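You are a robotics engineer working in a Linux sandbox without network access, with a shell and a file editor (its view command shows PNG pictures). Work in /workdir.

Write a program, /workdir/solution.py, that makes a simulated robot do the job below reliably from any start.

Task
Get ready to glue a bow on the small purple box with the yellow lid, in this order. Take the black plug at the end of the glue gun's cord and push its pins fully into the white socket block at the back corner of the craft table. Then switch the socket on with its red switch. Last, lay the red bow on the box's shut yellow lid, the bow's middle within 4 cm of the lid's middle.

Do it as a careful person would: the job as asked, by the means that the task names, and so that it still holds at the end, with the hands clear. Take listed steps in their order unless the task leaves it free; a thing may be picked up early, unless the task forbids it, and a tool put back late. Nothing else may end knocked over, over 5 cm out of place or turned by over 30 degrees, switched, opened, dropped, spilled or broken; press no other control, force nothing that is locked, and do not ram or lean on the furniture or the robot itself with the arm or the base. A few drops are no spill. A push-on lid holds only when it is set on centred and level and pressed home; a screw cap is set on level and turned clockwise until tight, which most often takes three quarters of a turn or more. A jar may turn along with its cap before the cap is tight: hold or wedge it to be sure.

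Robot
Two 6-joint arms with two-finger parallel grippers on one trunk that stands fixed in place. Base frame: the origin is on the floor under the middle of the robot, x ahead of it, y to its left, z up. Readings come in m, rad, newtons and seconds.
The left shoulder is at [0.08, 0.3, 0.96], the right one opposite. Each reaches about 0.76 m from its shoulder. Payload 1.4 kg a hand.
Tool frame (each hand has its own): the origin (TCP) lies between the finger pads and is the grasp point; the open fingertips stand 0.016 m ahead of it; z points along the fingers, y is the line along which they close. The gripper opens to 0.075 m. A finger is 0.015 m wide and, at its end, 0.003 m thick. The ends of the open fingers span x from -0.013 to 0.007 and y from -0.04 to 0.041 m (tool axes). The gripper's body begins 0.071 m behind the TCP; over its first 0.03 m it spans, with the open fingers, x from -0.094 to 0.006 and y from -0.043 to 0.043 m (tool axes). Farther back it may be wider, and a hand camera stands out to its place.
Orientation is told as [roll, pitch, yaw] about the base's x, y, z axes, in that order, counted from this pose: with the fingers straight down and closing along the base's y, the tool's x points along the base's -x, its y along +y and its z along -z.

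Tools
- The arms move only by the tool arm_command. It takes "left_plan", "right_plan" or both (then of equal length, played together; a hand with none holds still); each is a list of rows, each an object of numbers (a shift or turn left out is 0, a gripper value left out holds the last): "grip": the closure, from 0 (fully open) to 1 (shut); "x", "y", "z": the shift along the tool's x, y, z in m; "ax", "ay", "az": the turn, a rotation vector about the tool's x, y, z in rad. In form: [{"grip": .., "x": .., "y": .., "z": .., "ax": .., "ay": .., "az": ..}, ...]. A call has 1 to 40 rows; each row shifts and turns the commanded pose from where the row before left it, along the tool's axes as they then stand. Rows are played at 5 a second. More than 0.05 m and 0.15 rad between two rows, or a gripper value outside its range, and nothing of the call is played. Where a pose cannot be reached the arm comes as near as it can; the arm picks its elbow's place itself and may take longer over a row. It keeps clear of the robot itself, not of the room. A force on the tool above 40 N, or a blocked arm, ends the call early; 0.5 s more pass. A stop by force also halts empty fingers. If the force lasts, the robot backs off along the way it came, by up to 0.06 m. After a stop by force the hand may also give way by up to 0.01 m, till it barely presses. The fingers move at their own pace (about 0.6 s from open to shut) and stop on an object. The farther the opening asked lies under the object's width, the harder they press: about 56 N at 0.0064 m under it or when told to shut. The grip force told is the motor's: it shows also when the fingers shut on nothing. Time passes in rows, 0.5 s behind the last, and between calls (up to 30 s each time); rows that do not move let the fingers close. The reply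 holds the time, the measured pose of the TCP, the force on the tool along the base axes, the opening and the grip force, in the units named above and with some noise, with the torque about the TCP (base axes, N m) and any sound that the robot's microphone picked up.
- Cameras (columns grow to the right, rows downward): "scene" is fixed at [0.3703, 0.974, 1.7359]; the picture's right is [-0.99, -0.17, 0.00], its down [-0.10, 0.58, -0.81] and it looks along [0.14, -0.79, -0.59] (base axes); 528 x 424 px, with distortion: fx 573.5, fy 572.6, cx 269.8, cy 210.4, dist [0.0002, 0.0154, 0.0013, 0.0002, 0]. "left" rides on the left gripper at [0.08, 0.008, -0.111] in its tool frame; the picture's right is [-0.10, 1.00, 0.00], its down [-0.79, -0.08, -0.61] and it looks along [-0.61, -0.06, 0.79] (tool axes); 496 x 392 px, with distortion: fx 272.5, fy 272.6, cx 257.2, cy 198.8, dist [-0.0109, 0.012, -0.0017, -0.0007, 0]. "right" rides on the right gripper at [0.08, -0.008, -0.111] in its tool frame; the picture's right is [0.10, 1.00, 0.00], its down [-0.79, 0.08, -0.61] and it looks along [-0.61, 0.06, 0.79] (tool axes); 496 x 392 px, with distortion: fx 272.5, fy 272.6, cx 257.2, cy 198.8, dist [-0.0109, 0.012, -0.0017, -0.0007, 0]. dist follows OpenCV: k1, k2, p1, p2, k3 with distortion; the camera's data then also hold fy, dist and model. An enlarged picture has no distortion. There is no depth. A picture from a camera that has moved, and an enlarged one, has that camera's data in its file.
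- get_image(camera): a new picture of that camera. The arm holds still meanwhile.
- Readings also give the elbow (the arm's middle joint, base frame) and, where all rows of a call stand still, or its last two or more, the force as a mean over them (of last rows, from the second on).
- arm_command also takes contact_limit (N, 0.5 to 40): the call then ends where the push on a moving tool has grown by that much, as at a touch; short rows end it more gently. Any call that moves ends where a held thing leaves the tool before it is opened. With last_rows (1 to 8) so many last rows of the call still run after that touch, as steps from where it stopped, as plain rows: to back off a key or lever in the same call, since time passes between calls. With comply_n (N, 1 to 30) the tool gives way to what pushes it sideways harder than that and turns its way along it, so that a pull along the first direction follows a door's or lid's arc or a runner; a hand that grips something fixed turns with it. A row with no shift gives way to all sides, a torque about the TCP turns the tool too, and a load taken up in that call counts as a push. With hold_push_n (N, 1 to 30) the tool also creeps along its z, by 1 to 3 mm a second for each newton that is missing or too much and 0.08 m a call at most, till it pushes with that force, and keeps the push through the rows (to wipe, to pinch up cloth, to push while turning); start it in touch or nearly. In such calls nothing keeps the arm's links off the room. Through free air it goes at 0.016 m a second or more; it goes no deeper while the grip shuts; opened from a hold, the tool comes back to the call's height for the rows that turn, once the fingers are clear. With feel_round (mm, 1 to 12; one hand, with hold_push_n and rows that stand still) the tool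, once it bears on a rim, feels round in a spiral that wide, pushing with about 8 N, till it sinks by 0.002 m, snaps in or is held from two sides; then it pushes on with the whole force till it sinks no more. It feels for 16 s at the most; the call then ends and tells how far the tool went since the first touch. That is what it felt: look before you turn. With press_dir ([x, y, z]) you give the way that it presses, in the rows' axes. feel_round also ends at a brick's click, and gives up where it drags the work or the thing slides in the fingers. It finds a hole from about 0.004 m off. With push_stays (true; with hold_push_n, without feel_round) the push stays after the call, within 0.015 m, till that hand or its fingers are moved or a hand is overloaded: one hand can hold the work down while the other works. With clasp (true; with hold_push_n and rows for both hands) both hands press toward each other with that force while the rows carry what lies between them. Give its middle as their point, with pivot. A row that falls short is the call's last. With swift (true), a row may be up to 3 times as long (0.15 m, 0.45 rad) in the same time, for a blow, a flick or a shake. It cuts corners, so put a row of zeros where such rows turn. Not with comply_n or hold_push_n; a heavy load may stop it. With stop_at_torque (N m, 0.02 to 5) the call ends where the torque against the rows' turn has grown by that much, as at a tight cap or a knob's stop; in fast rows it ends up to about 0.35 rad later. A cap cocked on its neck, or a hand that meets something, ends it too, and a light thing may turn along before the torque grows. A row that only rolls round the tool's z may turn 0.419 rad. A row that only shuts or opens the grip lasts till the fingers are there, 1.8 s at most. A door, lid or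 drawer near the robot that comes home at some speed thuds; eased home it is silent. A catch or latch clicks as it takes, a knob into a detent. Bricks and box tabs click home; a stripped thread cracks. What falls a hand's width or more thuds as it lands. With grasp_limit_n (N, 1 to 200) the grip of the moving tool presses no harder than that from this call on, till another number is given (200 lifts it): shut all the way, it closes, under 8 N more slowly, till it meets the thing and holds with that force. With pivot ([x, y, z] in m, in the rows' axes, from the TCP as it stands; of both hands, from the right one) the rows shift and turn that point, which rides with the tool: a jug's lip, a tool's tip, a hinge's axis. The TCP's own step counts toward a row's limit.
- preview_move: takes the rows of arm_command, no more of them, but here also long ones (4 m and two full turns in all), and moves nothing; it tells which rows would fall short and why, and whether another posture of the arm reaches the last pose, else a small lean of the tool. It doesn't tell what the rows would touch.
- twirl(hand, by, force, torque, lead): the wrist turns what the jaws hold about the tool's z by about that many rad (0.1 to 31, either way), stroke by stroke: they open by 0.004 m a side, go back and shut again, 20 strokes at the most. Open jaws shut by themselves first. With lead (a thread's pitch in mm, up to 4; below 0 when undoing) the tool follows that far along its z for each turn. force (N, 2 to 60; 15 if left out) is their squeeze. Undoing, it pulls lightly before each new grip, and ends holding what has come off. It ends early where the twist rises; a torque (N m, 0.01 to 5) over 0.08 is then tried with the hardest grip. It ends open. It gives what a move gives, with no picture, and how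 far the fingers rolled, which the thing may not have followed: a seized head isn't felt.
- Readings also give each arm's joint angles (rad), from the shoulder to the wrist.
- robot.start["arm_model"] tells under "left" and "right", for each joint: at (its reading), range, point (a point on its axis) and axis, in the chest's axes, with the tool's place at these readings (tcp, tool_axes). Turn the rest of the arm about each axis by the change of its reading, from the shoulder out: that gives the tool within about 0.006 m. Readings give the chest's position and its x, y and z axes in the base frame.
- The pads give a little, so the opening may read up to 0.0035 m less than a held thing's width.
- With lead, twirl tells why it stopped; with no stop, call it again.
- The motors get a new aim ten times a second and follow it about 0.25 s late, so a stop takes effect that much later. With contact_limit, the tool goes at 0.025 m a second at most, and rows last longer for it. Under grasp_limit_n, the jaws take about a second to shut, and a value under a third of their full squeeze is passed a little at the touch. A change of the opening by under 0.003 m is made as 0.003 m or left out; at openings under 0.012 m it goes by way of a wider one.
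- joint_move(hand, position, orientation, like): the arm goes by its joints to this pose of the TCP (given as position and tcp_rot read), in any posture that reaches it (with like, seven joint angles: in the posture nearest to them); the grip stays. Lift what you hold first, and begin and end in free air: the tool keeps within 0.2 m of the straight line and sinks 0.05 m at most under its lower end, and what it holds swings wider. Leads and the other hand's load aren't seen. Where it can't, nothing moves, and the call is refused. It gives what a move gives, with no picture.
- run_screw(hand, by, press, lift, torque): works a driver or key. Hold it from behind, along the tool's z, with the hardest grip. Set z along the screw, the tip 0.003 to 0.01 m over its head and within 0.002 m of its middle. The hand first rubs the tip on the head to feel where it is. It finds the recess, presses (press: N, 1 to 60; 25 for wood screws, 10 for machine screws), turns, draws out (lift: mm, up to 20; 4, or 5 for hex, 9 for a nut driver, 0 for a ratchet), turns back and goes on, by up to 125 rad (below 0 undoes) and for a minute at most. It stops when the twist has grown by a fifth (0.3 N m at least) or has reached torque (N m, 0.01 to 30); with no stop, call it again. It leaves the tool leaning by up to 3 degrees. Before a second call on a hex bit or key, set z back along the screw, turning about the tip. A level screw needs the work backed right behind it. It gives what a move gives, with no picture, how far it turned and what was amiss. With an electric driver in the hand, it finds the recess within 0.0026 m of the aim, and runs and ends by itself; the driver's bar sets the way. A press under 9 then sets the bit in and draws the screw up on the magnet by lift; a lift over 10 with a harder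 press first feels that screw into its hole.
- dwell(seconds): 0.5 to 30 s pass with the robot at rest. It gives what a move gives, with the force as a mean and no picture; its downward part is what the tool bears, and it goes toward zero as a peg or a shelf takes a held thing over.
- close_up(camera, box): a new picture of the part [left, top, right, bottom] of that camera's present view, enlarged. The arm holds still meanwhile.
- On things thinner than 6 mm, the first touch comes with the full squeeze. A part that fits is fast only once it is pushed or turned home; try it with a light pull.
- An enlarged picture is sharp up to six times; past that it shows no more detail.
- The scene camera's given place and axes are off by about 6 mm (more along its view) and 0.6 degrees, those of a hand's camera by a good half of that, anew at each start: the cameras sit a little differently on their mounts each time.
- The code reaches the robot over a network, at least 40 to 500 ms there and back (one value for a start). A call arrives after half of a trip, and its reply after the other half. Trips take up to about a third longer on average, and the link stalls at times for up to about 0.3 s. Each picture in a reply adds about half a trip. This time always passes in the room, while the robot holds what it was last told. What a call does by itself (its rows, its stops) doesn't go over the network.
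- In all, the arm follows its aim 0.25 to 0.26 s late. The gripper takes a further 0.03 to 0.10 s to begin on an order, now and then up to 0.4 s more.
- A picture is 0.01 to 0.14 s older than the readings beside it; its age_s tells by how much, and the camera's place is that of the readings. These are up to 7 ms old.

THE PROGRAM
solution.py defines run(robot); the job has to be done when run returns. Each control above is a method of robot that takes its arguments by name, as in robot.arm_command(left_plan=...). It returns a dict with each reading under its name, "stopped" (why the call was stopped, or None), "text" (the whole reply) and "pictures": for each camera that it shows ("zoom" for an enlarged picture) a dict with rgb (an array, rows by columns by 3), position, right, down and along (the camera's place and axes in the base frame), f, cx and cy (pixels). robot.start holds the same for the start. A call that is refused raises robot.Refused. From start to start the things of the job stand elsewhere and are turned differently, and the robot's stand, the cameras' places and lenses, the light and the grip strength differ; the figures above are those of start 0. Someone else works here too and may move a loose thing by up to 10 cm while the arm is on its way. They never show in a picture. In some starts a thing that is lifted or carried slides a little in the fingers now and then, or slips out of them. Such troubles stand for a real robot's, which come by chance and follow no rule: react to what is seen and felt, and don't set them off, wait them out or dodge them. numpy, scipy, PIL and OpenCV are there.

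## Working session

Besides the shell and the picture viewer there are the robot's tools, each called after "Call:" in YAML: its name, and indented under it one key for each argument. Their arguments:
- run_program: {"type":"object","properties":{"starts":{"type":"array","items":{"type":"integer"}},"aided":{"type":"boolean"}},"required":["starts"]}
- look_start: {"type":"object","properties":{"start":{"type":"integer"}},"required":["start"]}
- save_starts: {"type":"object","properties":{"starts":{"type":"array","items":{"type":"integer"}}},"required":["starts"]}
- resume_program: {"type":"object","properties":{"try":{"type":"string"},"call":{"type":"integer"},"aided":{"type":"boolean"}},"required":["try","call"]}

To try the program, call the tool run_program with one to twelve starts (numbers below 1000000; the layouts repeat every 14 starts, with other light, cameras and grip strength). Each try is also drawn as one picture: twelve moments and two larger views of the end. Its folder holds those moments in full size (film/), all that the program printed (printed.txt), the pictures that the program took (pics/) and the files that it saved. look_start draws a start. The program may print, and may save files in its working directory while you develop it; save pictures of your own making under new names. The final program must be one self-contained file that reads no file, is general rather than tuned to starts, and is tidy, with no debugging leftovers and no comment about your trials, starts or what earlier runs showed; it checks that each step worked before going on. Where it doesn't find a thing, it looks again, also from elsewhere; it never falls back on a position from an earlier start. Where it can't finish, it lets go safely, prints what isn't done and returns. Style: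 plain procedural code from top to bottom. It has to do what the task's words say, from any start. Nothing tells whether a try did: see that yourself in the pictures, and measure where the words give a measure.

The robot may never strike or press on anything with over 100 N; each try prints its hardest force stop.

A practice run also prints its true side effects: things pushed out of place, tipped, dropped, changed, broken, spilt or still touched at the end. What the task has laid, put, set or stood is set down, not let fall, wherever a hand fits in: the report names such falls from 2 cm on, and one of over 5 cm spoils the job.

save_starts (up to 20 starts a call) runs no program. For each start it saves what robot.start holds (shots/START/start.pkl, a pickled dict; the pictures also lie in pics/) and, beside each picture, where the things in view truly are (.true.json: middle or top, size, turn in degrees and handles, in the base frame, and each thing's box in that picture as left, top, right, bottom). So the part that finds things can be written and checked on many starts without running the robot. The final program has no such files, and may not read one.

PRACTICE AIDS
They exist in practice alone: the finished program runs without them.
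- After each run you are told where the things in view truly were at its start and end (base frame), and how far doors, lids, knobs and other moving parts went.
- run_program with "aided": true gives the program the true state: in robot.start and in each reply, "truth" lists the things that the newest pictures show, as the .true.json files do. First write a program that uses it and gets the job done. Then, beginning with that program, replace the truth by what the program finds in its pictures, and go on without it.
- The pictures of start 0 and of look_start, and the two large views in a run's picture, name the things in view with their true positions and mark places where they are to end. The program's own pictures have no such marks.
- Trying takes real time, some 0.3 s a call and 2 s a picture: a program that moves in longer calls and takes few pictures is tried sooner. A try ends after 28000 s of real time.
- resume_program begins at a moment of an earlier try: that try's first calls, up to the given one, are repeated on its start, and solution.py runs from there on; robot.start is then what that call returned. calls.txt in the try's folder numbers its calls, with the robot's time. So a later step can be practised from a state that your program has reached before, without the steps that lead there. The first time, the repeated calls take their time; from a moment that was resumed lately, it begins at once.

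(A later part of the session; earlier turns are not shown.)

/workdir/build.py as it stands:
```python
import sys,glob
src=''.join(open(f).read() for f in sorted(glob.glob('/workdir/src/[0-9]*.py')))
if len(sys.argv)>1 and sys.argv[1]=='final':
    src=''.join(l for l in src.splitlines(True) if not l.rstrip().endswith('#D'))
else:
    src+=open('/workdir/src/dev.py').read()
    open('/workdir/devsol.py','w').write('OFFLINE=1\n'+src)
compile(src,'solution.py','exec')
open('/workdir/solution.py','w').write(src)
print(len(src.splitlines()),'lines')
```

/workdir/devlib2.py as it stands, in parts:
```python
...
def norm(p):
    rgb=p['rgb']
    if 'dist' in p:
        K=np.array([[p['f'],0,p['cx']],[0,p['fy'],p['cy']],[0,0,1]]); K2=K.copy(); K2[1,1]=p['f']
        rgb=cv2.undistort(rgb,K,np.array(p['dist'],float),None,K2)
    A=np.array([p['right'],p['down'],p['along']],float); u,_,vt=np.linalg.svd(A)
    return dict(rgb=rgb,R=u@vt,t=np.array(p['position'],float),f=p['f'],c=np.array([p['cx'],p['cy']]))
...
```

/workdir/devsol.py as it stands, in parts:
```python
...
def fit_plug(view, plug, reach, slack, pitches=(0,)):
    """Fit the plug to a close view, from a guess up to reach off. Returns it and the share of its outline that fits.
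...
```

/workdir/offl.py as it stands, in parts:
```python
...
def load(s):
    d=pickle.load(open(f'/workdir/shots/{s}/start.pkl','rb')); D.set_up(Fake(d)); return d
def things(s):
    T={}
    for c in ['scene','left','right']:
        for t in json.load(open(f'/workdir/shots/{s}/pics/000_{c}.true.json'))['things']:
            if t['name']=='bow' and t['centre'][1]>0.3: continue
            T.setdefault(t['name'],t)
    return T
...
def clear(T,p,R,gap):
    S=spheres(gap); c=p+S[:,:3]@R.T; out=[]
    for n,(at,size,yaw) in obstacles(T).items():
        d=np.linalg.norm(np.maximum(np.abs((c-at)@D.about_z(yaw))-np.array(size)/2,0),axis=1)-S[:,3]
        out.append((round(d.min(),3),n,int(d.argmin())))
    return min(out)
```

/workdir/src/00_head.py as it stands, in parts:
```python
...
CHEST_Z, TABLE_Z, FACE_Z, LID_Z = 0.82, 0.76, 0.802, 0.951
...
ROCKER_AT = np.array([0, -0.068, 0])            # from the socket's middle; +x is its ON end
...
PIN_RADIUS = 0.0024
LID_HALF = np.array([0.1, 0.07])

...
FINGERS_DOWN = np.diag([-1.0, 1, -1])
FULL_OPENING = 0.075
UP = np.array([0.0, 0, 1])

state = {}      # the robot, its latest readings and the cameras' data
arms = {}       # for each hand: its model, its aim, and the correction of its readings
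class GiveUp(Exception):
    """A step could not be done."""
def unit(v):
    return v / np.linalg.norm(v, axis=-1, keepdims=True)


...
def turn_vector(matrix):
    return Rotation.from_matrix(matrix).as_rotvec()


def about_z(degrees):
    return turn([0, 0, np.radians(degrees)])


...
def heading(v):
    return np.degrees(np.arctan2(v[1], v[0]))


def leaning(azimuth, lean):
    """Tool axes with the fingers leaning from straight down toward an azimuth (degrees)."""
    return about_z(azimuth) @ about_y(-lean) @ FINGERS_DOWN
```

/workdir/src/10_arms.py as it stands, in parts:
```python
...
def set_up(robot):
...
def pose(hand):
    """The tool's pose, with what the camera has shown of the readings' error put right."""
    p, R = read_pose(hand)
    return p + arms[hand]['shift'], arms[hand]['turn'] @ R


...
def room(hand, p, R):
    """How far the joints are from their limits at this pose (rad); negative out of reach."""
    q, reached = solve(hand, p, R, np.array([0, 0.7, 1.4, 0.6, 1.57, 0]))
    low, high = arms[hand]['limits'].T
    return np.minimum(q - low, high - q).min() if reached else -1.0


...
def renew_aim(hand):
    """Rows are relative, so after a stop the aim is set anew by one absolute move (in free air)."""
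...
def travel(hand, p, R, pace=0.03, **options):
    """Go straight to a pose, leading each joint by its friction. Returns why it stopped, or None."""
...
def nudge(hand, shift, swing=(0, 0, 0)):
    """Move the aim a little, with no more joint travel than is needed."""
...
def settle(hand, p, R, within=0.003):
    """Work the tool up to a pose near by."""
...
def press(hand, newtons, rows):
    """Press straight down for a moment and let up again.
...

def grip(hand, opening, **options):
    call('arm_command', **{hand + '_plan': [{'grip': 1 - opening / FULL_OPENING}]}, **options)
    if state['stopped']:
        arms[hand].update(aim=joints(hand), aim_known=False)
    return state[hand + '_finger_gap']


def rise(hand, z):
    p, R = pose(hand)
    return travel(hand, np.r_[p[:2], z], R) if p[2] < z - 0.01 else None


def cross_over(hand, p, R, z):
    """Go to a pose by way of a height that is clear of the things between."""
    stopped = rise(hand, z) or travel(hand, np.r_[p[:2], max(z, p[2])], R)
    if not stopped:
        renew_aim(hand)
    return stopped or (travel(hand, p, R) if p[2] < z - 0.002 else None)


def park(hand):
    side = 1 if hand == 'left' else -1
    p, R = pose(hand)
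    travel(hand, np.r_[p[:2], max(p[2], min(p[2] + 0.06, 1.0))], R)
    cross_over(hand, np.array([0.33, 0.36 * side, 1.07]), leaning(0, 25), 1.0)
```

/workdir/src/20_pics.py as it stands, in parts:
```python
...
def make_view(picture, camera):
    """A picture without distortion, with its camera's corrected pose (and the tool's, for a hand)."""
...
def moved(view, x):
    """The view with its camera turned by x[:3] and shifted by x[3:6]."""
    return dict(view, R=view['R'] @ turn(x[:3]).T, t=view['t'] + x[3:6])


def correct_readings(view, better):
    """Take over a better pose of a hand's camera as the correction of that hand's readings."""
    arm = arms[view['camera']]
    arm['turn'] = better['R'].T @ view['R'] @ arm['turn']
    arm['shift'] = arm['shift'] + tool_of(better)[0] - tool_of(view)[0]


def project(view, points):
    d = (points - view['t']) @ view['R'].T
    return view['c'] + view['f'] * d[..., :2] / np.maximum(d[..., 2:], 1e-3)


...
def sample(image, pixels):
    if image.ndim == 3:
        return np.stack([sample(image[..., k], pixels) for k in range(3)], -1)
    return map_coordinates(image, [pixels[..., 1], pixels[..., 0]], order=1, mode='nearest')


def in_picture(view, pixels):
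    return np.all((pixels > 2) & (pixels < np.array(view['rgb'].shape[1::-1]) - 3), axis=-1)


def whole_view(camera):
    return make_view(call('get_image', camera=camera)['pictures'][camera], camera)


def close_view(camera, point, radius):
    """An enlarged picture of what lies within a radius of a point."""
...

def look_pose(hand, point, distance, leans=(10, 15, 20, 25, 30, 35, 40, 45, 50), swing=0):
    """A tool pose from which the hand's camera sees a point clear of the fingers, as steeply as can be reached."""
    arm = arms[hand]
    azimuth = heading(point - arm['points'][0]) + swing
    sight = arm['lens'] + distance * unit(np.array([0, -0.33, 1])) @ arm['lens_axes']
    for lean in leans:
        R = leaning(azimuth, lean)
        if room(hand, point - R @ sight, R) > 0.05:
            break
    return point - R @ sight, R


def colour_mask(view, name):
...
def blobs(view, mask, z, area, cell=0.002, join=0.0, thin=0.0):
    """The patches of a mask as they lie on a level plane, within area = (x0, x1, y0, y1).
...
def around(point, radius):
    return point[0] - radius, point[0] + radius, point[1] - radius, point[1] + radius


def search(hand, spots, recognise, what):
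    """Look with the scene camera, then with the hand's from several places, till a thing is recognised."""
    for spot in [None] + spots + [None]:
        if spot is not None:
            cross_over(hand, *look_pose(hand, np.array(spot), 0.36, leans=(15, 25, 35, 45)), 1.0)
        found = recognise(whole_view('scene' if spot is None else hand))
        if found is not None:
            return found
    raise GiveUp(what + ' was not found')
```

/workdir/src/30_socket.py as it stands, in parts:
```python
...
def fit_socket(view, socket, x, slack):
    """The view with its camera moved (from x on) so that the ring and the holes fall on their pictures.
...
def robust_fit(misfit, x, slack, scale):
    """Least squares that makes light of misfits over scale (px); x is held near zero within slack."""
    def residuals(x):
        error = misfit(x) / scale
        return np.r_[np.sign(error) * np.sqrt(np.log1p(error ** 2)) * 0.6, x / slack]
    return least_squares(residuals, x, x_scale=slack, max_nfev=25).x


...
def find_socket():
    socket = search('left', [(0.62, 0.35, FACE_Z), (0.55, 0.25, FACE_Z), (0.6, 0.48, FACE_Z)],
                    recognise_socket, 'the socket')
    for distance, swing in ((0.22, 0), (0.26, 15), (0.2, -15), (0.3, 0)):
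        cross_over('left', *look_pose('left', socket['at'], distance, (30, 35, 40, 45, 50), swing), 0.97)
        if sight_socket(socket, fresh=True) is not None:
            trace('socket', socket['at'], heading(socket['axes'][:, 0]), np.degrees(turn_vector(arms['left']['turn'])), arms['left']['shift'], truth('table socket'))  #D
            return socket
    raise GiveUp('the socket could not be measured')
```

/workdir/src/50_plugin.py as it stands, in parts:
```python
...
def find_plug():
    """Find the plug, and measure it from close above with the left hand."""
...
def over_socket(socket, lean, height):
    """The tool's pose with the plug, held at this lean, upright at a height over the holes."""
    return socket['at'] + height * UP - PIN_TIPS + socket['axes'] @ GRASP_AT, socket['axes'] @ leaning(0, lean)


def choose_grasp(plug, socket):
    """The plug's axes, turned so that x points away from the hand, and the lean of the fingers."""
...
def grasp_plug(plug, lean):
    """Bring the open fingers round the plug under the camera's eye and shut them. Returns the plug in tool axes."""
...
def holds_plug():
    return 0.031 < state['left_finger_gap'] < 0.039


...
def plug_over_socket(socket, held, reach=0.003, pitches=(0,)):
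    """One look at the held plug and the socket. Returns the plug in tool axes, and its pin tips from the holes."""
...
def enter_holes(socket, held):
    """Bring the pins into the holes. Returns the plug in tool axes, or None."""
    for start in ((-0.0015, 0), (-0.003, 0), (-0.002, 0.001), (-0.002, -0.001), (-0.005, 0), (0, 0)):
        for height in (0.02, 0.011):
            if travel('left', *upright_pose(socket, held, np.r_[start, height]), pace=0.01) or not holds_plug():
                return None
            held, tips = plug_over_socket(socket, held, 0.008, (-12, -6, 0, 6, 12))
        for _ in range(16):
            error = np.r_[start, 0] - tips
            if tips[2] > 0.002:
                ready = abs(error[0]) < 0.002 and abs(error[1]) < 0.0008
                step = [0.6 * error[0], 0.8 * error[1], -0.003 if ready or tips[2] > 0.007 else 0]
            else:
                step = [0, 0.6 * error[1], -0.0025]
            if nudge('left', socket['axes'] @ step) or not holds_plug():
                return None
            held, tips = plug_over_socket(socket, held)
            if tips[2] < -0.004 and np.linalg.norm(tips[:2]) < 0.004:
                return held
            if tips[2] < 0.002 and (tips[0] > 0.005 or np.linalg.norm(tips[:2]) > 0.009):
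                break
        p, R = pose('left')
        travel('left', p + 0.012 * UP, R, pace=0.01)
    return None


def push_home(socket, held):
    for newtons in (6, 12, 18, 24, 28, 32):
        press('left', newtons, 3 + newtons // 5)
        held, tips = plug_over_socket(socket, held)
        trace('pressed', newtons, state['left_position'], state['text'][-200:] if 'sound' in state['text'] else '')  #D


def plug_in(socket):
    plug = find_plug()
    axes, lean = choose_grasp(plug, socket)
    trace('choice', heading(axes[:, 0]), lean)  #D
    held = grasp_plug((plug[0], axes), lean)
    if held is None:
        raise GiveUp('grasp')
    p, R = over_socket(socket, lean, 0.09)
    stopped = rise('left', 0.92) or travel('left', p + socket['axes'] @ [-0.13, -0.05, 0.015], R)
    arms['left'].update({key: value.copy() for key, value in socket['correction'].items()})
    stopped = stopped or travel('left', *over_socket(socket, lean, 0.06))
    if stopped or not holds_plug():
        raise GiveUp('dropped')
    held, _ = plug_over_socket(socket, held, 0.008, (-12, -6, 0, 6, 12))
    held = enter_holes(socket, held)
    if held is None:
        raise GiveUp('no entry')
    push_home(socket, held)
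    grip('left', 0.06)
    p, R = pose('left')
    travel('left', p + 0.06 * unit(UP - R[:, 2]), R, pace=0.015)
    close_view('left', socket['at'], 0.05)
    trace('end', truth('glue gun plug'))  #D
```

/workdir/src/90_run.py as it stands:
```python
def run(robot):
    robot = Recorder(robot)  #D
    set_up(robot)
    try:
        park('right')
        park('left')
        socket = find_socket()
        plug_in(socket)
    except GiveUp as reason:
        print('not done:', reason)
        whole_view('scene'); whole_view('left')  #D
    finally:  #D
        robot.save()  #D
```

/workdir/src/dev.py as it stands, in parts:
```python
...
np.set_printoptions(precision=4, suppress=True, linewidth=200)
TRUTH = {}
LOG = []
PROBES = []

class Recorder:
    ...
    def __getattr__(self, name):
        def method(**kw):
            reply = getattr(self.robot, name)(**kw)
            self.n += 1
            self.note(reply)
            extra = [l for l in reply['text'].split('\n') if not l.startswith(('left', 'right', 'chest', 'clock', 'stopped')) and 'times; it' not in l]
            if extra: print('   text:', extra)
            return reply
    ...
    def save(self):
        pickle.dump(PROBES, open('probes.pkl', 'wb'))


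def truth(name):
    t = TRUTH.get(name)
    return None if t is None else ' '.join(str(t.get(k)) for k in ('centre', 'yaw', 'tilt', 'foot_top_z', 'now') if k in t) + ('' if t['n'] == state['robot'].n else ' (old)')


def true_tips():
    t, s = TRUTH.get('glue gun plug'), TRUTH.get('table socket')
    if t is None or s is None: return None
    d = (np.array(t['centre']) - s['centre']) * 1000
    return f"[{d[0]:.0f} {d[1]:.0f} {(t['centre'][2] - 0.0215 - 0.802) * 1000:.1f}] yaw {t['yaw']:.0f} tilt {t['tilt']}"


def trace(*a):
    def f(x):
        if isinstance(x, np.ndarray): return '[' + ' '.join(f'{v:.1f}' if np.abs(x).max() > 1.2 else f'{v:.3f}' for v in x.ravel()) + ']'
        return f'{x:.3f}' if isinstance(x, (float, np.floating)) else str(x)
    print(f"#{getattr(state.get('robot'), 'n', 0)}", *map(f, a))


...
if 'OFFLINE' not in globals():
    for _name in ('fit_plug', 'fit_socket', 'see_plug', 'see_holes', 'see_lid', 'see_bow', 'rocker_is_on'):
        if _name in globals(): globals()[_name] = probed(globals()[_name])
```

```bash
cd /workdir
python3 - <<'E'
import re
def sub(f,a,b):
    s=open(f).read(); assert s.count(a)==1,(f,a,s.count(a)); open(f,'w').write(s.replace(a,b))
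sub('src/30_socket.py','''    def residuals(x):
        error = misfit(x) / scale
        return np.r_[np.sign(error) * np.sqrt(np.log1p(error ** 2)) * 0.6, x / slack]
    return least_squares(residuals, x, x_scale=slack, max_nfev=25).x
''','''    def residuals(step):
        error = misfit(x + step) / scale
        return np.r_[np.sign(error) * np.sqrt(np.log1p(error ** 2)) * 0.6, (x + step) / slack]
    return x + least_squares(residuals, 0 * x, x_scale=slack, max_nfev=25).x
''')
sub('src/20_pics.py','leans=(10, 15, 20, 25, 30, 35, 40, 45, 50), swing=0','swing=0')
sub('src/20_pics.py','    for lean in leans:\n','    for lean in range(27, 60, 4):\n')
sub('src/20_pics.py',', 0.36, leans=(15, 25, 35, 45))',', 0.36)')
sub('src/30_socket.py','distance, (30, 35, 40, 45, 50), swing)','distance, swing)')
sub('src/00_head.py',"FULL_OPENING = 0.075\n","FULL_OPENING = 0.075\nFINGERTIP = np.array([0.002, 0, 0.016])                     # tool axes\n")
sub('src/00_head.py',"LID_HALF = np.array([0.1, 0.07])","LID_HALF, LID_THICKNESS = np.array([0.1, 0.07]), 0.006")
sub('src/10_arms.py','''def grip(hand''','''def touch_down(hand, lowest):
    """Lower the tool in small steps till it no longer follows. False if it gets down to lowest."""
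    heights = [pose(hand)[0][2]]
    while heights[-1] > lowest:
        stopped = nudge(hand, -0.003 * UP)
        heights.append(pose(hand)[0][2])
        trace('down', pose(hand)[0] * 1000, state[hand + '_force'])  #D
        if stopped or len(heights) > 4 and heights[-4] - heights[-1] < 0.002:
            nudge(hand, 0.007 * UP)
            return True
    return False


def back_off(hand, distance):
    """Draw the fingers up and back from what they stand round."""
    p, R = pose(hand)
    travel(hand, p + distance * unit(UP - R[:, 2]), R, pace=0.015)
    renew_aim(hand)


def grip(hand''')
s=open('src/50_plugin.py').read()
s=s[:s.index('def push_home')]+'''def push_home(socket, held):
    """Press harder and harder till the plug snaps in. Returns whether that was heard."""
    for newtons in (12, 22, 28, 32, 35):
        press('left', newtons, 3 + newtons // 5)
        heard = 'snap' in state['text']
        trace('pressed', newtons, heard, state['left_position'], true_tips())  #D
        plug_over_socket(socket, held)  #D
        if heard or not holds_plug():
            return heard
    return False


def plug_in_socket(socket, lean):
    """Look at the socket from close by. Returns the plug if it stands in the holes, else None."""
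    travel('left', *over_socket(socket, lean, 0.04), pace=0.015)
    view = close_view('left', socket['at'] + 0.012 * UP, 0.05)
    better = fit_socket(view, socket, np.zeros(6), 0.015)
    if better is not None:
        correct_readings(view, better)
        view = better
    (centre, axes), share = fit_plug(view, (socket['at'] + 0.018 * UP, socket['axes']), 0.012, [0.02, 0.02, 0.02])
    sight = centre - view['t']
    centre = view['t'] + sight * ((socket['at'] - view['t'])[:2] @ sight[:2]) / (sight[:2] @ sight[:2])
    trace('in socket', share, (centre - socket['at']) * 1000, truth('glue gun plug'))  #D
    return (centre, axes) if share > 0.5 and np.linalg.norm((centre - socket['at'])[:2]) < 0.004 else None


def plug_in(socket):
    plug = find_plug()
    axes, lean = choose_grasp(plug, socket)
    trace('choice', heading(axes[:, 0]), lean)  #D
    held = grasp_plug((plug[0], axes), lean)
    if held is None:
        raise GiveUp('grasp')
    p, R = over_socket(socket, lean, 0.09)
    stopped = rise('left', 0.92) or travel('left', p + socket['axes'] @ [-0.13, -0.05, 0.015], R)
    arms['left'].update({key: value.copy() for key, value in socket['correction'].items()})
    stopped = stopped or travel('left', *over_socket(socket, lean, 0.06))
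    if stopped or not holds_plug():
        raise GiveUp('dropped')
    held, _ = plug_over_socket(socket, held, 0.008, (-12, -6, 0, 6, 12))
    held = enter_holes(socket, held)
    if held is None:
        raise GiveUp('no entry')
    push_home(socket, held)
    grip('left', 0.06)
    back_off('left', 0.06)
    plug_in_socket(socket, lean)


'''
s=s.replace("np.linalg.norm(tips[:2]) < 0.004:","np.linalg.norm(tips[:2]) < 0.006:").replace("(tips[0] > 0.005 or","(tips[0] > 0.007 or")
open('src/50_plugin.py','w').write(s)
open('src/60_switch.py','w').write('''# ---------------------------------------------------------------- the switch

def rocker_is_on(view, rocker, axes):
    """Whether the rocker's far end lies low, judged by how far its picture reaches over the socket's face."""
    found = [b for b in blobs(view, colour_mask(view, 'red'), FACE_Z, around(rocker, 0.05), 0.0005) if b['area'] > 1e-4]
    if not found:
        return None
    points = (np.vstack([b['points'] for b in found]) - rocker) @ axes
    eye = (view['t'] - rocker) @ axes
    near, far = np.percentile(points[:, 0], [0.5, 99.5])
    height = eye[2] * (far - near - 0.036) / (far - eye[0])
    trace('rocker', near * 1000, far * 1000, np.percentile(points[:, 1], [0.5, 99.5]) * 1000, 'height', height * 1000, truth('socket switch'))  #D
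    return height < 0.007


def switch_on(socket):
    rocker, axes = socket['at'] + socket['axes'] @ ROCKER_AT, socket['axes']
    lean = next(lean for lean in range(30, 60, 3) if room('left', rocker + 0.03 * UP, axes @ leaning(0, lean)) > 0.4)
    R = axes @ leaning(0, lean)
    grip('left', 0)
    for attempt, (ahead, newtons) in enumerate(((0.011, 5), (0.011, 10), (0.008, 12), (0.014, 12), (None, None))):
        above = rocker + axes @ [0.011, 0, 0.06] - R @ FINGERTIP
        travel('left', above, R, pace=0.015)
        if rocker_is_on(close_view('left', rocker, 0.045), rocker, axes) and attempt:
            return
        if ahead is None:
            break
        p = rocker + axes @ [ahead, 0, 0.02] - R @ FINGERTIP
        travel('left', p, R, pace=0.01)
        settle('left', p, R)
        travel('left', p - 0.013 * UP, R, pace=0.005)
        trace('at rocker', (pose('left')[0] + pose('left')[1] @ FINGERTIP - rocker) * 1000, state['left_force'])  #D
        close_view('left', rocker, 0.045)  #D
        press('left', newtons, 4)
        trace('pressed rocker', (pose('left')[0] + pose('left')[1] @ FINGERTIP - rocker) * 1000, state['left_force'])  #D
        close_view('left', rocker, 0.045)  #D
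    raise GiveUp('the switch did not go over')


''')
open('src/70_bow.py','w').write('''# ---------------------------------------------------------------- the lid and the bow
# Each is a dict: 'at' is its middle, 'heading' that of its long side.

HAND_BALLS = np.array([[0.08, 0, -0.111, 0.03], [-0.045, 0, -0.14, 0.04], [-0.07, 0, -0.21, 0.06],
                       [-0.07, 0.025, -0.086, 0.03], [-0.07, -0.025, -0.086, 0.03],
                       [-0.03, 0.055, -0.07, 0.025], [-0.03, -0.055, -0.07, 0.025],
                       [-0.01, 0.035, -0.02, 0.015], [-0.01, -0.035, -0.02, 0.015]])    # tool axes, and radius
BOW_OPENING = 0.048


def see_lid(view):
    """The lid: the place where its rectangle best covers what is yellow at its height. None if it doesn't show."""
    cell = 0.004
    x, y = np.meshgrid(np.arange(0.1, 0.95, cell), np.arange(-0.8, 0.2, cell), indexing='ij')
    grid = np.stack([x, y, np.full_like(x, LID_Z)], -1)
    pixels = project(view, grid)
    yellow, black = (sample(colour_mask(view, name).astype(np.float32), pixels) for name in ('yellow', 'black'))
    plan = np.float32(np.where(yellow > 0.5, 1, -1.0 * (black < 0.5)) * in_picture(view, pixels))
    offsets = np.stack(np.meshgrid(*[np.arange(-36, 37) * cell] * 2, indexing='ij'), -1)
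    best = (0, None)
    for yaw in range(0, 180, 3):
        outside = (np.abs(offsets @ about_z(yaw)[:2, :2]) - LID_HALF).max(-1)
        shape = np.float32(np.where(outside < 0, 1, -1.0 * (outside < 0.016)))
        score = cv2.filter2D(plan, -1, shape, borderType=cv2.BORDER_CONSTANT)
        score *= cv2.filter2D(np.float32(yellow), -1, np.float32(outside < 0)) > 0.3 * (outside < 0).sum()
        if score.max() > best[0]:
            best = score.max(), dict(at=grid.reshape(-1, 3)[score.argmax()], heading=yaw)
    trace('see_lid', best[0] * cell ** 2 / (4 * LID_HALF.prod()), best[1], truth('keepsake box'))  #D
    return best[1] if best[0] * cell ** 2 > 0.45 * 4 * LID_HALF.prod() else None


def fit_lid(view, lid):
    """The view with its camera moved so that the lid's edges fall on their pictures; None if too few do."""
    axes, x = about_z(lid['heading']), np.zeros(6)
    outward = np.repeat([[1.0, 0, 0], [-1, 0, 0], [0, 1, 0], [0, -1, 0]], 20, 0)
    along = np.cross(UP, outward)
    points = lid['at'] + ((outward + along * np.tile(np.linspace(-0.85, 0.85, 20), 4)[:, None]) * np.r_[LID_HALF, 0]) @ axes.T
    outward, along = outward @ axes.T, along @ axes.T
    points -= np.outer(((view['t'] - points) * outward).sum(1) > 0, LID_THICKNESS * UP)
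    yellow, black = (colour_mask(view, name).astype(np.float32) for name in ('yellow', 'black'))
    for reach in (0.025, 0.01, 0.004):
        steps = np.linspace(-reach, reach, 81)[:, None]
        pixels = project(moved(view, x), points[:, None] + steps * outward[:, None])
        inside = sample(yellow, pixels)
        index = np.cumsum(inside - 0.5, 1).argmax(1)
        seen, beyond = (pixels[np.arange(80), np.clip(index + k, 0, 80)] for k in (0, 8))
        good = (index > 3) & (index < 77) & in_picture(view, beyond) & (sample(black, beyond) < 0.5)
        if good.sum() < 25:
            return None

        def misfit(x):
            edge = project(moved(view, x), points)
            line = unit(project(moved(view, x), points + 0.01 * along) - edge)
            return ((edge - seen)[:, 0] * line[:, 1] - (edge - seen)[:, 1] * line[:, 0])[good]

        x = robust_fit(misfit, x, [0.05] * 3 + [0.02] * 3, max(1, 300 * reach))
    fitting = (np.abs(misfit(x)) < 2).sum()
    trace('fit_lid', fitting, good.reshape(4, 20).sum(1), np.degrees(x[:3]), x[3:] * 1000)  #D
    return moved(view, x) if fitting >= 30 else None


def sight_lid():
    """Measure the lid with the right hand and correct its readings by it. Returns the lid and the view, or None."""
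    view = whole_view('right')
    lid = see_lid(view)
    better = None if lid is None else fit_lid(view, lid)
    if better is None:
        return None
    correct_readings(view, better)
    drift = arms['right']['shift'] * [1, 1, 0]
    lid['at'], better['t'] = lid['at'] - drift, better['t'] - drift
    arms['right']['shift'] -= drift
    trace('lid', lid, np.degrees(turn_vector(arms['right']['turn'])), arms['right']['shift'] * 1000)  #D
    return lid, better


def find_lid():
    spots = [(0.48, -0.43, LID_Z), (0.5, -0.28, LID_Z), (0.4, -0.52, LID_Z)]
    for distance, swing in ((0.3, 0), (0.33, 15), (0.28, -15)):
        near = search('right', spots, see_lid, 'the box')['at']
        cross_over('right', *look_pose('right', near, distance, swing), 1.03)
        sighted = sight_lid()
        if sighted is not None:
            return sighted
    raise GiveUp('the lid could not be measured')


def from_box(points, lid):
    """How far points lie from the box under this lid, its knob taken in."""
    offsets = (points - lid['at']) @ about_z(lid['heading'])
    offsets[..., :2] = np.abs(offsets[..., :2])
    return np.linalg.norm(np.maximum(offsets - np.r_[LID_HALF, 0], 0), axis=-1)


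def see_bow(view, near, radius):
    """The bow, known by its two red loops, on the level of a point that it lies near. None if it doesn't show."""
    found = blobs(view, colour_mask(view, 'red'), near[2], around(near, radius), 0.001, join=0.016)
    for b in found: trace('  red', b['at'], b['length'], b['width'], b['area'] * 1e4, b['heading'])  #D
    found = [b for b in found if 0.045 < b['length'] < 0.095 and 0.012 < b['width'] < 0.5 * b['length']]
    trace('see_bow', len(found), truth('bow'))  #D
    return min(found, key=lambda b: np.linalg.norm(b['at'] - near), default=None)


def recognise_bow(view):
    for blob in blobs(view, colour_mask(view, 'red'), BOW_Z, (0.2, 0.8, -0.62, 0.25), join=0.016):
        if 2e-4 < blob['area'] < 2e-3:
            bow = see_bow(close_view(view['camera'], blob['at'], 0.07), blob['at'], 0.07)
            if bow is not None:
                return bow
    return None


def find_bow():
    """Find the bow on the chest, and measure it from close above with the right hand."""
    spots = [(0.5, -0.22, CHEST_Z), (0.6, -0.2, CHEST_Z), (0.42, -0.1, CHEST_Z), (0.55, -0.35, CHEST_Z)]
    for swing in (0, 20, -20):
        near = search('right', spots, recognise_bow, 'the red bow')['at']
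        cross_over('right', *look_pose('right', near, 0.3, swing), 1.01)
        bow = see_bow(close_view('right', near, 0.08), near, 0.08) or recognise_bow(whole_view('right'))
        if bow is not None:
            return bow
    raise GiveUp('the red bow could not be measured')


def over_lid(lid, lean):
    """Tool axes for laying the bow on the lid, not pointing at its knob, and the lean that comes nearest to this one."""
    straight = heading(lid['at'] - arms['right']['points'][0])
    off = (lid['heading'] - straight + 90) % 180 - 90
    azimuth = straight + np.sign(off) * max(abs(off) - 45, 0)
    while lean < 55 and room('right', lid['at'] + 0.05 * UP, leaning(azimuth, lean)) < 0.2:
        lean += 3
    return leaning(azimuth, lean), lean


def choose_bow_grasp(bow, lid):
    """How far the fingers' azimuth is turned from the bow's heading, and their lean."""
    least, options = over_lid(lid, 10)[1], []
    for skew in (0, 10, -10, 20, -20, 30, -30, 40, -40):
        for side in (0, 180):
            for lean in range(5, 50, 5):
                R = leaning(bow['heading'] + side + skew, lean)
                p = bow['at'] - BOW_HEIGHT * UP - R @ FINGERTIP
                clearance = (from_box(p + HAND_BALLS[:, :3] @ R.T, lid) - HAND_BALLS[:, 3]).min()
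                margin = room('right', p + 0.01 * UP, R) if clearance > 0 else -1
                if margin > 0.05:
                    cost = (skew / 25) ** 2 + max(lean - 15, 0) / 25 + max(least - lean, 0) / 35
                    options.append((cost - 6 * min(margin, 0.3) - 80 * min(clearance, 0.035), side + skew, lean))
    if not options:
        raise GiveUp('no grasp of the bow can be reached')
    return min(options)[1:]


def holds_bow():
    return 0.002 < state['right_finger_gap'] < 0.035


def grasp_bow(bow, lid):
    """Set the open fingertips down on both sides of the bow's knot and shut them. Returns their lean, or None."""
    skew, lean = choose_bow_grasp(bow, lid)
    R, at = leaning(bow['heading'] + skew, lean), bow['at']
    trace('bow grasp', heading(R[:, 1]) - 90, skew % 180, lean)  #D

    def tool_at(height):
        return at + (height - BOW_HEIGHT) * UP - R @ FINGERTIP

    grip('right', BOW_OPENING)
    if cross_over('right', tool_at(0.07), R, 1.01):
        return None
    for height in (0.035, 0.016):
        bow = see_bow(close_view('right', at, 0.06), at, 0.06)
        if bow is None or np.linalg.norm(bow['at'] - at) > 0.035:
            return None
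        at = bow['at']
        if travel('right', tool_at(height), R, pace=0.01):
            return None
    if not touch_down('right', tool_at(-0.02)[2]):
        return None
    p, R = pose('right')
    trace('touched', p + R @ FINGERTIP, at)  #D
    arms['right']['shift'][2] += at[2] - BOW_HEIGHT - (p + R @ FINGERTIP)[2]
    see_bow(close_view('right', at, 0.05), at, 0.06)  #D
    gap = grip('right', 0, grasp_limit_n=20)
    trace('gap', gap, state['right_finger_force'])  #D
    close_view('right', at, 0.05)  #D
    return lean if holds_bow() else None


def set_bow_down(lid, lean):
    """Carry the bow to the middle of the lid and set it down there. Returns whether it did."""
    R, lean = over_lid(lid, lean)
    if cross_over('right', lid['at'] - R @ (FINGERTIP + [0, 0, 0.12]), R, 1.02) or not holds_bow():
        return False
    sighted = sight_lid()
    if sighted is None:
        return False
    lid = sighted[0]
    for height in (0.04, 0.012):
        if travel('right', lid['at'] + height * UP - R @ FINGERTIP, R, pace=0.015) or not holds_bow():
            return False
        sight_lid() if height > 0.02 else None  #D
    touched = touch_down('right', LID_Z - 0.015 - (R @ FINGERTIP)[2])
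    trace('touched', touched, pose('right')[0] + pose('right')[1] @ FINGERTIP)  #D
    grip('right', 0.04)
    back_off('right', 0.06)
    return touched


def lay_bow():
    lid, _ = find_lid()
    bow = find_bow()
    lean = grasp_bow(bow, lid)
    if lean is None:
        raise GiveUp('bow grasp')
    if not set_bow_down(lid, lean):
        raise GiveUp('bow carry')
    lid, view = find_lid()
    bow = see_bow(view, lid['at'] + BOW_HEIGHT * UP, 0.13)
    trace('laid', bow and (bow['at'] - lid['at']) * 1000)  #D


''')
sub('src/00_head.py',"LID_HALF, LID_THICKNESS = np.array([0.1, 0.07]), 0.006","LID_HALF, LID_THICKNESS = np.array([0.1, 0.07]), 0.006\nBOW_HEIGHT = 0.007                              # of the middle of its loops\nBOW_Z = CHEST_Z + BOW_HEIGHT")
open('src/90_run.py','w').write('''def run(robot):
    robot = Recorder(robot)  #D
    set_up(robot)
    try:
        park('right')
        park('left')
        if 'plug' in STEPS:  #D
            socket = find_socket()
            plug_in(socket)
            switch_on(socket)
            park('left')
        if 'bow' in STEPS:  #D
            lay_bow()
            park('right')
    except GiveUp as reason:
        print('not done:', reason)
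        whole_view('scene'); whole_view('left')  #D
    finally:  #D
        robot.save()  #D


''')
sub('src/dev.py',"TRUTH = {}\n","TRUTH = {}\nSTEPS = ('plug', 'bow')\n")
sub('src/dev.py',"'stopped')) and","'stopped', 'stops so far')) and")
sub('src/dev.py',"'see_lid', 'see_bow'","'see_lid', 'fit_lid', 'see_bow'")
E
python3 build.py; python3 - <<'E'
from offl import *
import time
for s in range(20):
    d=load(s); T=things(s); D.TRUTH.clear(); D.TRUTH.update({k:dict(v,n=0) for k,v in T.items()})
    v=D.make_view(d['pictures']['scene'],'scene'); t=time.time()
    lid=D.see_lid(v)
    X=T['keepsake box']; lid=dict(at=np.r_[X['centre'][:2],.951],heading=X['yaw']); B=T['bow']; bow=dict(at=np.r_[B['centre'][:2],.827],heading=B['yaw'])
    if s<14:
        sk,lean=D.choose_bow_grasp(bow,lid); R=D.leaning(B['yaw']+sk,lean); p=bow['at']-[0,0,.007]-R@D.FINGERTIP
        print('      ',s,sk,lean,'place',D.over_lid(lid,lean)[1],'room %.2f'%D.room('right',p,R),clear(T,p,R,.048),'%.1f s'%(time.time()-t))
E
```

```text
1193 lines
#0 see_lid 1.199 {'at': array([ 0.492, -0.436,  0.951]), 'heading': 171} [0.516, -0.433, 0.882] 171.0 0 [0.82, 0.945]
       0 170 20 place 23 room 0.79 (np.float64(0.036), 'box', 7) 3.6 s
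#0 see_lid 1.165 {'at': array([ 0.544, -0.408,  0.951]), 'heading': 108} [0.54, -0.414, 0.882] -71.0 0 [0.82, 0.945]
       1 -10 45 place 45 room 0.99 (np.float64(-0.009), 'ink', 0) 2.8 s
#0 see_lid 0.893 {'at': array([ 0.432, -0.42 ,  0.951]), 'heading': 18} [0.444, -0.415, 0.882] 17.0 0 [0.82, 0.945]
       2 -10 40 place 40 room 0.97 (np.float64(0.003), 'ink', 0) 3.2 s
#0 see_lid 1.114 {'at': array([ 0.392, -0.448,  0.951]), 'heading': 126} [0.38, -0.451, 0.882] 125.0 0 [0.82, 0.945]
       3 180 10 place 13 room 0.32 (np.float64(0.013), 'ink', 8) 3.1 s
#0 see_lid 1.042 {'at': array([ 0.512, -0.436,  0.951]), 'heading': 84} [0.499, -0.423, 0.882] -98.0 0 [0.82, 0.945]
       4 10 35 place 35 room 0.37 (np.float64(0.038), 'timer', 5) 3.1 s
#0 see_lid 0.400 {'at': array([ 0.432, -0.408,  0.951]), 'heading': 0} [0.438, -0.476, 0.882] -108.0 0 [0.82, 0.945]
       5 0 15 place 18 room 0.67 (np.float64(0.043), 'box', 0) 3.4 s
#0 see_lid 1.302 {'at': array([ 0.412, -0.44 ,  0.951]), 'heading': 171} [0.412, -0.444, 0.882] 170.0 0 [0.82, 0.945]
       6 180 15 place 15 room 0.77 (np.float64(0.016), 'stamp', 0) 2.6 s
#0 see_lid 1.239 {'at': array([ 0.608, -0.436,  0.951]), 'heading': 99} [0.624, -0.43, 0.882] -82.0 0 [0.82, 0.945]
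       7 0 15 place 45 room 0.83 (np.float64(0.042), 'ink', 5) 2.7 s
#0 see_lid 1.091 {'at': array([ 0.5  , -0.436,  0.951]), 'heading': 84} [0.502, -0.421, 0.882] -98.0 0 [0.82, 0.945]
       8 20 45 place 45 room 0.28 (np.float64(0.021), 'timer', 5) 2.7 s
#0 see_lid 1.099 {'at': array([ 0.468, -0.428,  0.951]), 'heading': 168} [0.471, -0.418, 0.882] -15.0 0 [0.82, 0.945]
       9 0 15 place 18 room 0.77 (np.float64(0.027), 'stamp', 0) 2.7 s
#0 see_lid 0.702 {'at': array([ 0.552, -0.4  ,  0.951]), 'heading': 99} [0.589, -0.394, 0.882] -74.0 0 [0.82, 0.945]
       10 0 15 place 33 room 0.58 (np.float64(0.0), 'sponge', 5) 2.9 s
#0 see_lid 0.952 {'at': array([ 0.52 , -0.404,  0.951]), 'heading': 111} [0.501, -0.416, 0.882] 112.0 0 [0.82, 0.945]
       11 10 40 place 40 room 0.50 (np.float64(0.035), 'sponge', 5) 2.3 s
#0 see_lid 0.000 None [0.493, -0.4, 0.882] 5.0 0 [0.82, 0.945]
       12 180 25 place 25 room 0.38 (np.float64(0.033), 'box', 9) 2.2 s
#0 see_lid 0.926 {'at': array([ 0.588, -0.404,  0.951]), 'heading': 156} [0.592, -0.417, 0.882] -24.0 0 [0.82, 0.945]
       13 0 15 place 36 room 0.73 (np.float64(0.039), 'sponge', 5) 2.7 s
#0 see_lid 1.043 {'at': array([ 0.504, -0.416,  0.951]), 'heading': 171} [0.516, -0.433, 0.882] 171.0 0 [0.82, 0.945]
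#0 see_lid 1.347 {'at': array([ 0.532, -0.424,  0.951]), 'heading': 108} [0.54, -0.414, 0.882] -71.0 0 [0.82, 0.945]
#0 see_lid 1.229 {'at': array([ 0.432, -0.42 ,  0.951]), 'heading': 18} [0.444, -0.415, 0.882] 17.0 0 [0.82, 0.945]
#0 see_lid 0.941 {'at': array([ 0.364, -0.44 ,  0.951]), 'heading': 126} [0.38, -0.451, 0.882] 125.0 0 [0.82, 0.945]
#0 see_lid 1.063 {'at': array([ 0.496, -0.436,  0.951]), 'heading': 84} [0.499, -0.423, 0.882] -98.0 0 [0.82, 0.945]
#0 see_lid 0.723 {'at': array([ 0.472, -0.412,  0.951]), 'heading': 72} [0.438, -0.476, 0.882] -108.0 0 [0.82, 0.945]
```

```bash
cd /workdir && cat > sub.py <<'E'
def sub(f,a,b):
    f='/workdir/src/'+f; s=open(f).read(); assert s.count(a)==1,(f,a,s.count(a)); open(f,'w').write(s.replace(a,b))
def between(f,a,b,new):
    f='/workdir/src/'+f; s=open(f).read(); i=s.index(a); j=len(s) if b is None else s.index(b,i+1); open(f,'w').write(s[:i]+new+s[j:])
E
python3 - <<'E'
from sub import *
sub('70_bow.py','max(lean - 15, 0) / 25','max(lean - 15, 0) / 15')
sub('70_bow.py','80 * min(clearance, 0.035)','150 * min(clearance, 0.018)')
sub('dev.py',"STEPS = ('plug', 'bow')","STEPS = ('bow',)")
E
python3 build.py; python3 - <<'E'
from offl import *
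import time
for s in range(14):
    d=load(s); T=things(s)
    X=T['keepsake box']; lid=dict(at=np.r_[X['centre'][:2],.951],heading=X['yaw']); B=T['bow']; bow=dict(at=np.r_[B['centre'][:2],.827],heading=B['yaw'])
    sk,lean=D.choose_bow_grasp(bow,lid); R=D.leaning(B['yaw']+sk,lean); p=bow['at']-[0,0,.007]-R@D.FINGERTIP
    print('      ',s,sk,lean,'place',D.over_lid(lid,lean)[1],'room %.2f'%D.room('right',p,R),clear(T,p,R,.048))
E
```

```text
1193 lines
       0 180 15 place 21 room 0.69 (np.float64(0.032), 'box', 7)
       1 -10 35 place 35 room 1.08 (np.float64(0.013), 'stamp', 0)
       2 -10 20 place 20 room 0.88 (np.float64(0.019), 'box', 7)
       3 0 15 place 15 room 0.61 (np.float64(0.014), 'ink', 5)
       4 10 35 place 35 room 0.37 (np.float64(0.038), 'timer', 5)
       5 0 15 place 18 room 0.67 (np.float64(0.043), 'box', 0)
       6 180 15 place 15 room 0.77 (np.float64(0.016), 'stamp', 0)
       7 0 15 place 45 room 0.83 (np.float64(0.042), 'ink', 5)
       8 20 45 place 45 room 0.28 (np.float64(0.021), 'timer', 5)
       9 0 15 place 18 room 0.77 (np.float64(0.027), 'stamp', 0)
       10 0 15 place 33 room 0.58 (np.float64(0.0), 'sponge', 5)
       11 0 30 place 30 room 0.31 (np.float64(0.019), 'box', 9)
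       12 180 20 place 20 room 0.38 (np.float64(0.022), 'box', 9)
       13 0 15 place 36 room 0.73 (np.float64(0.039), 'sponge', 5)
```

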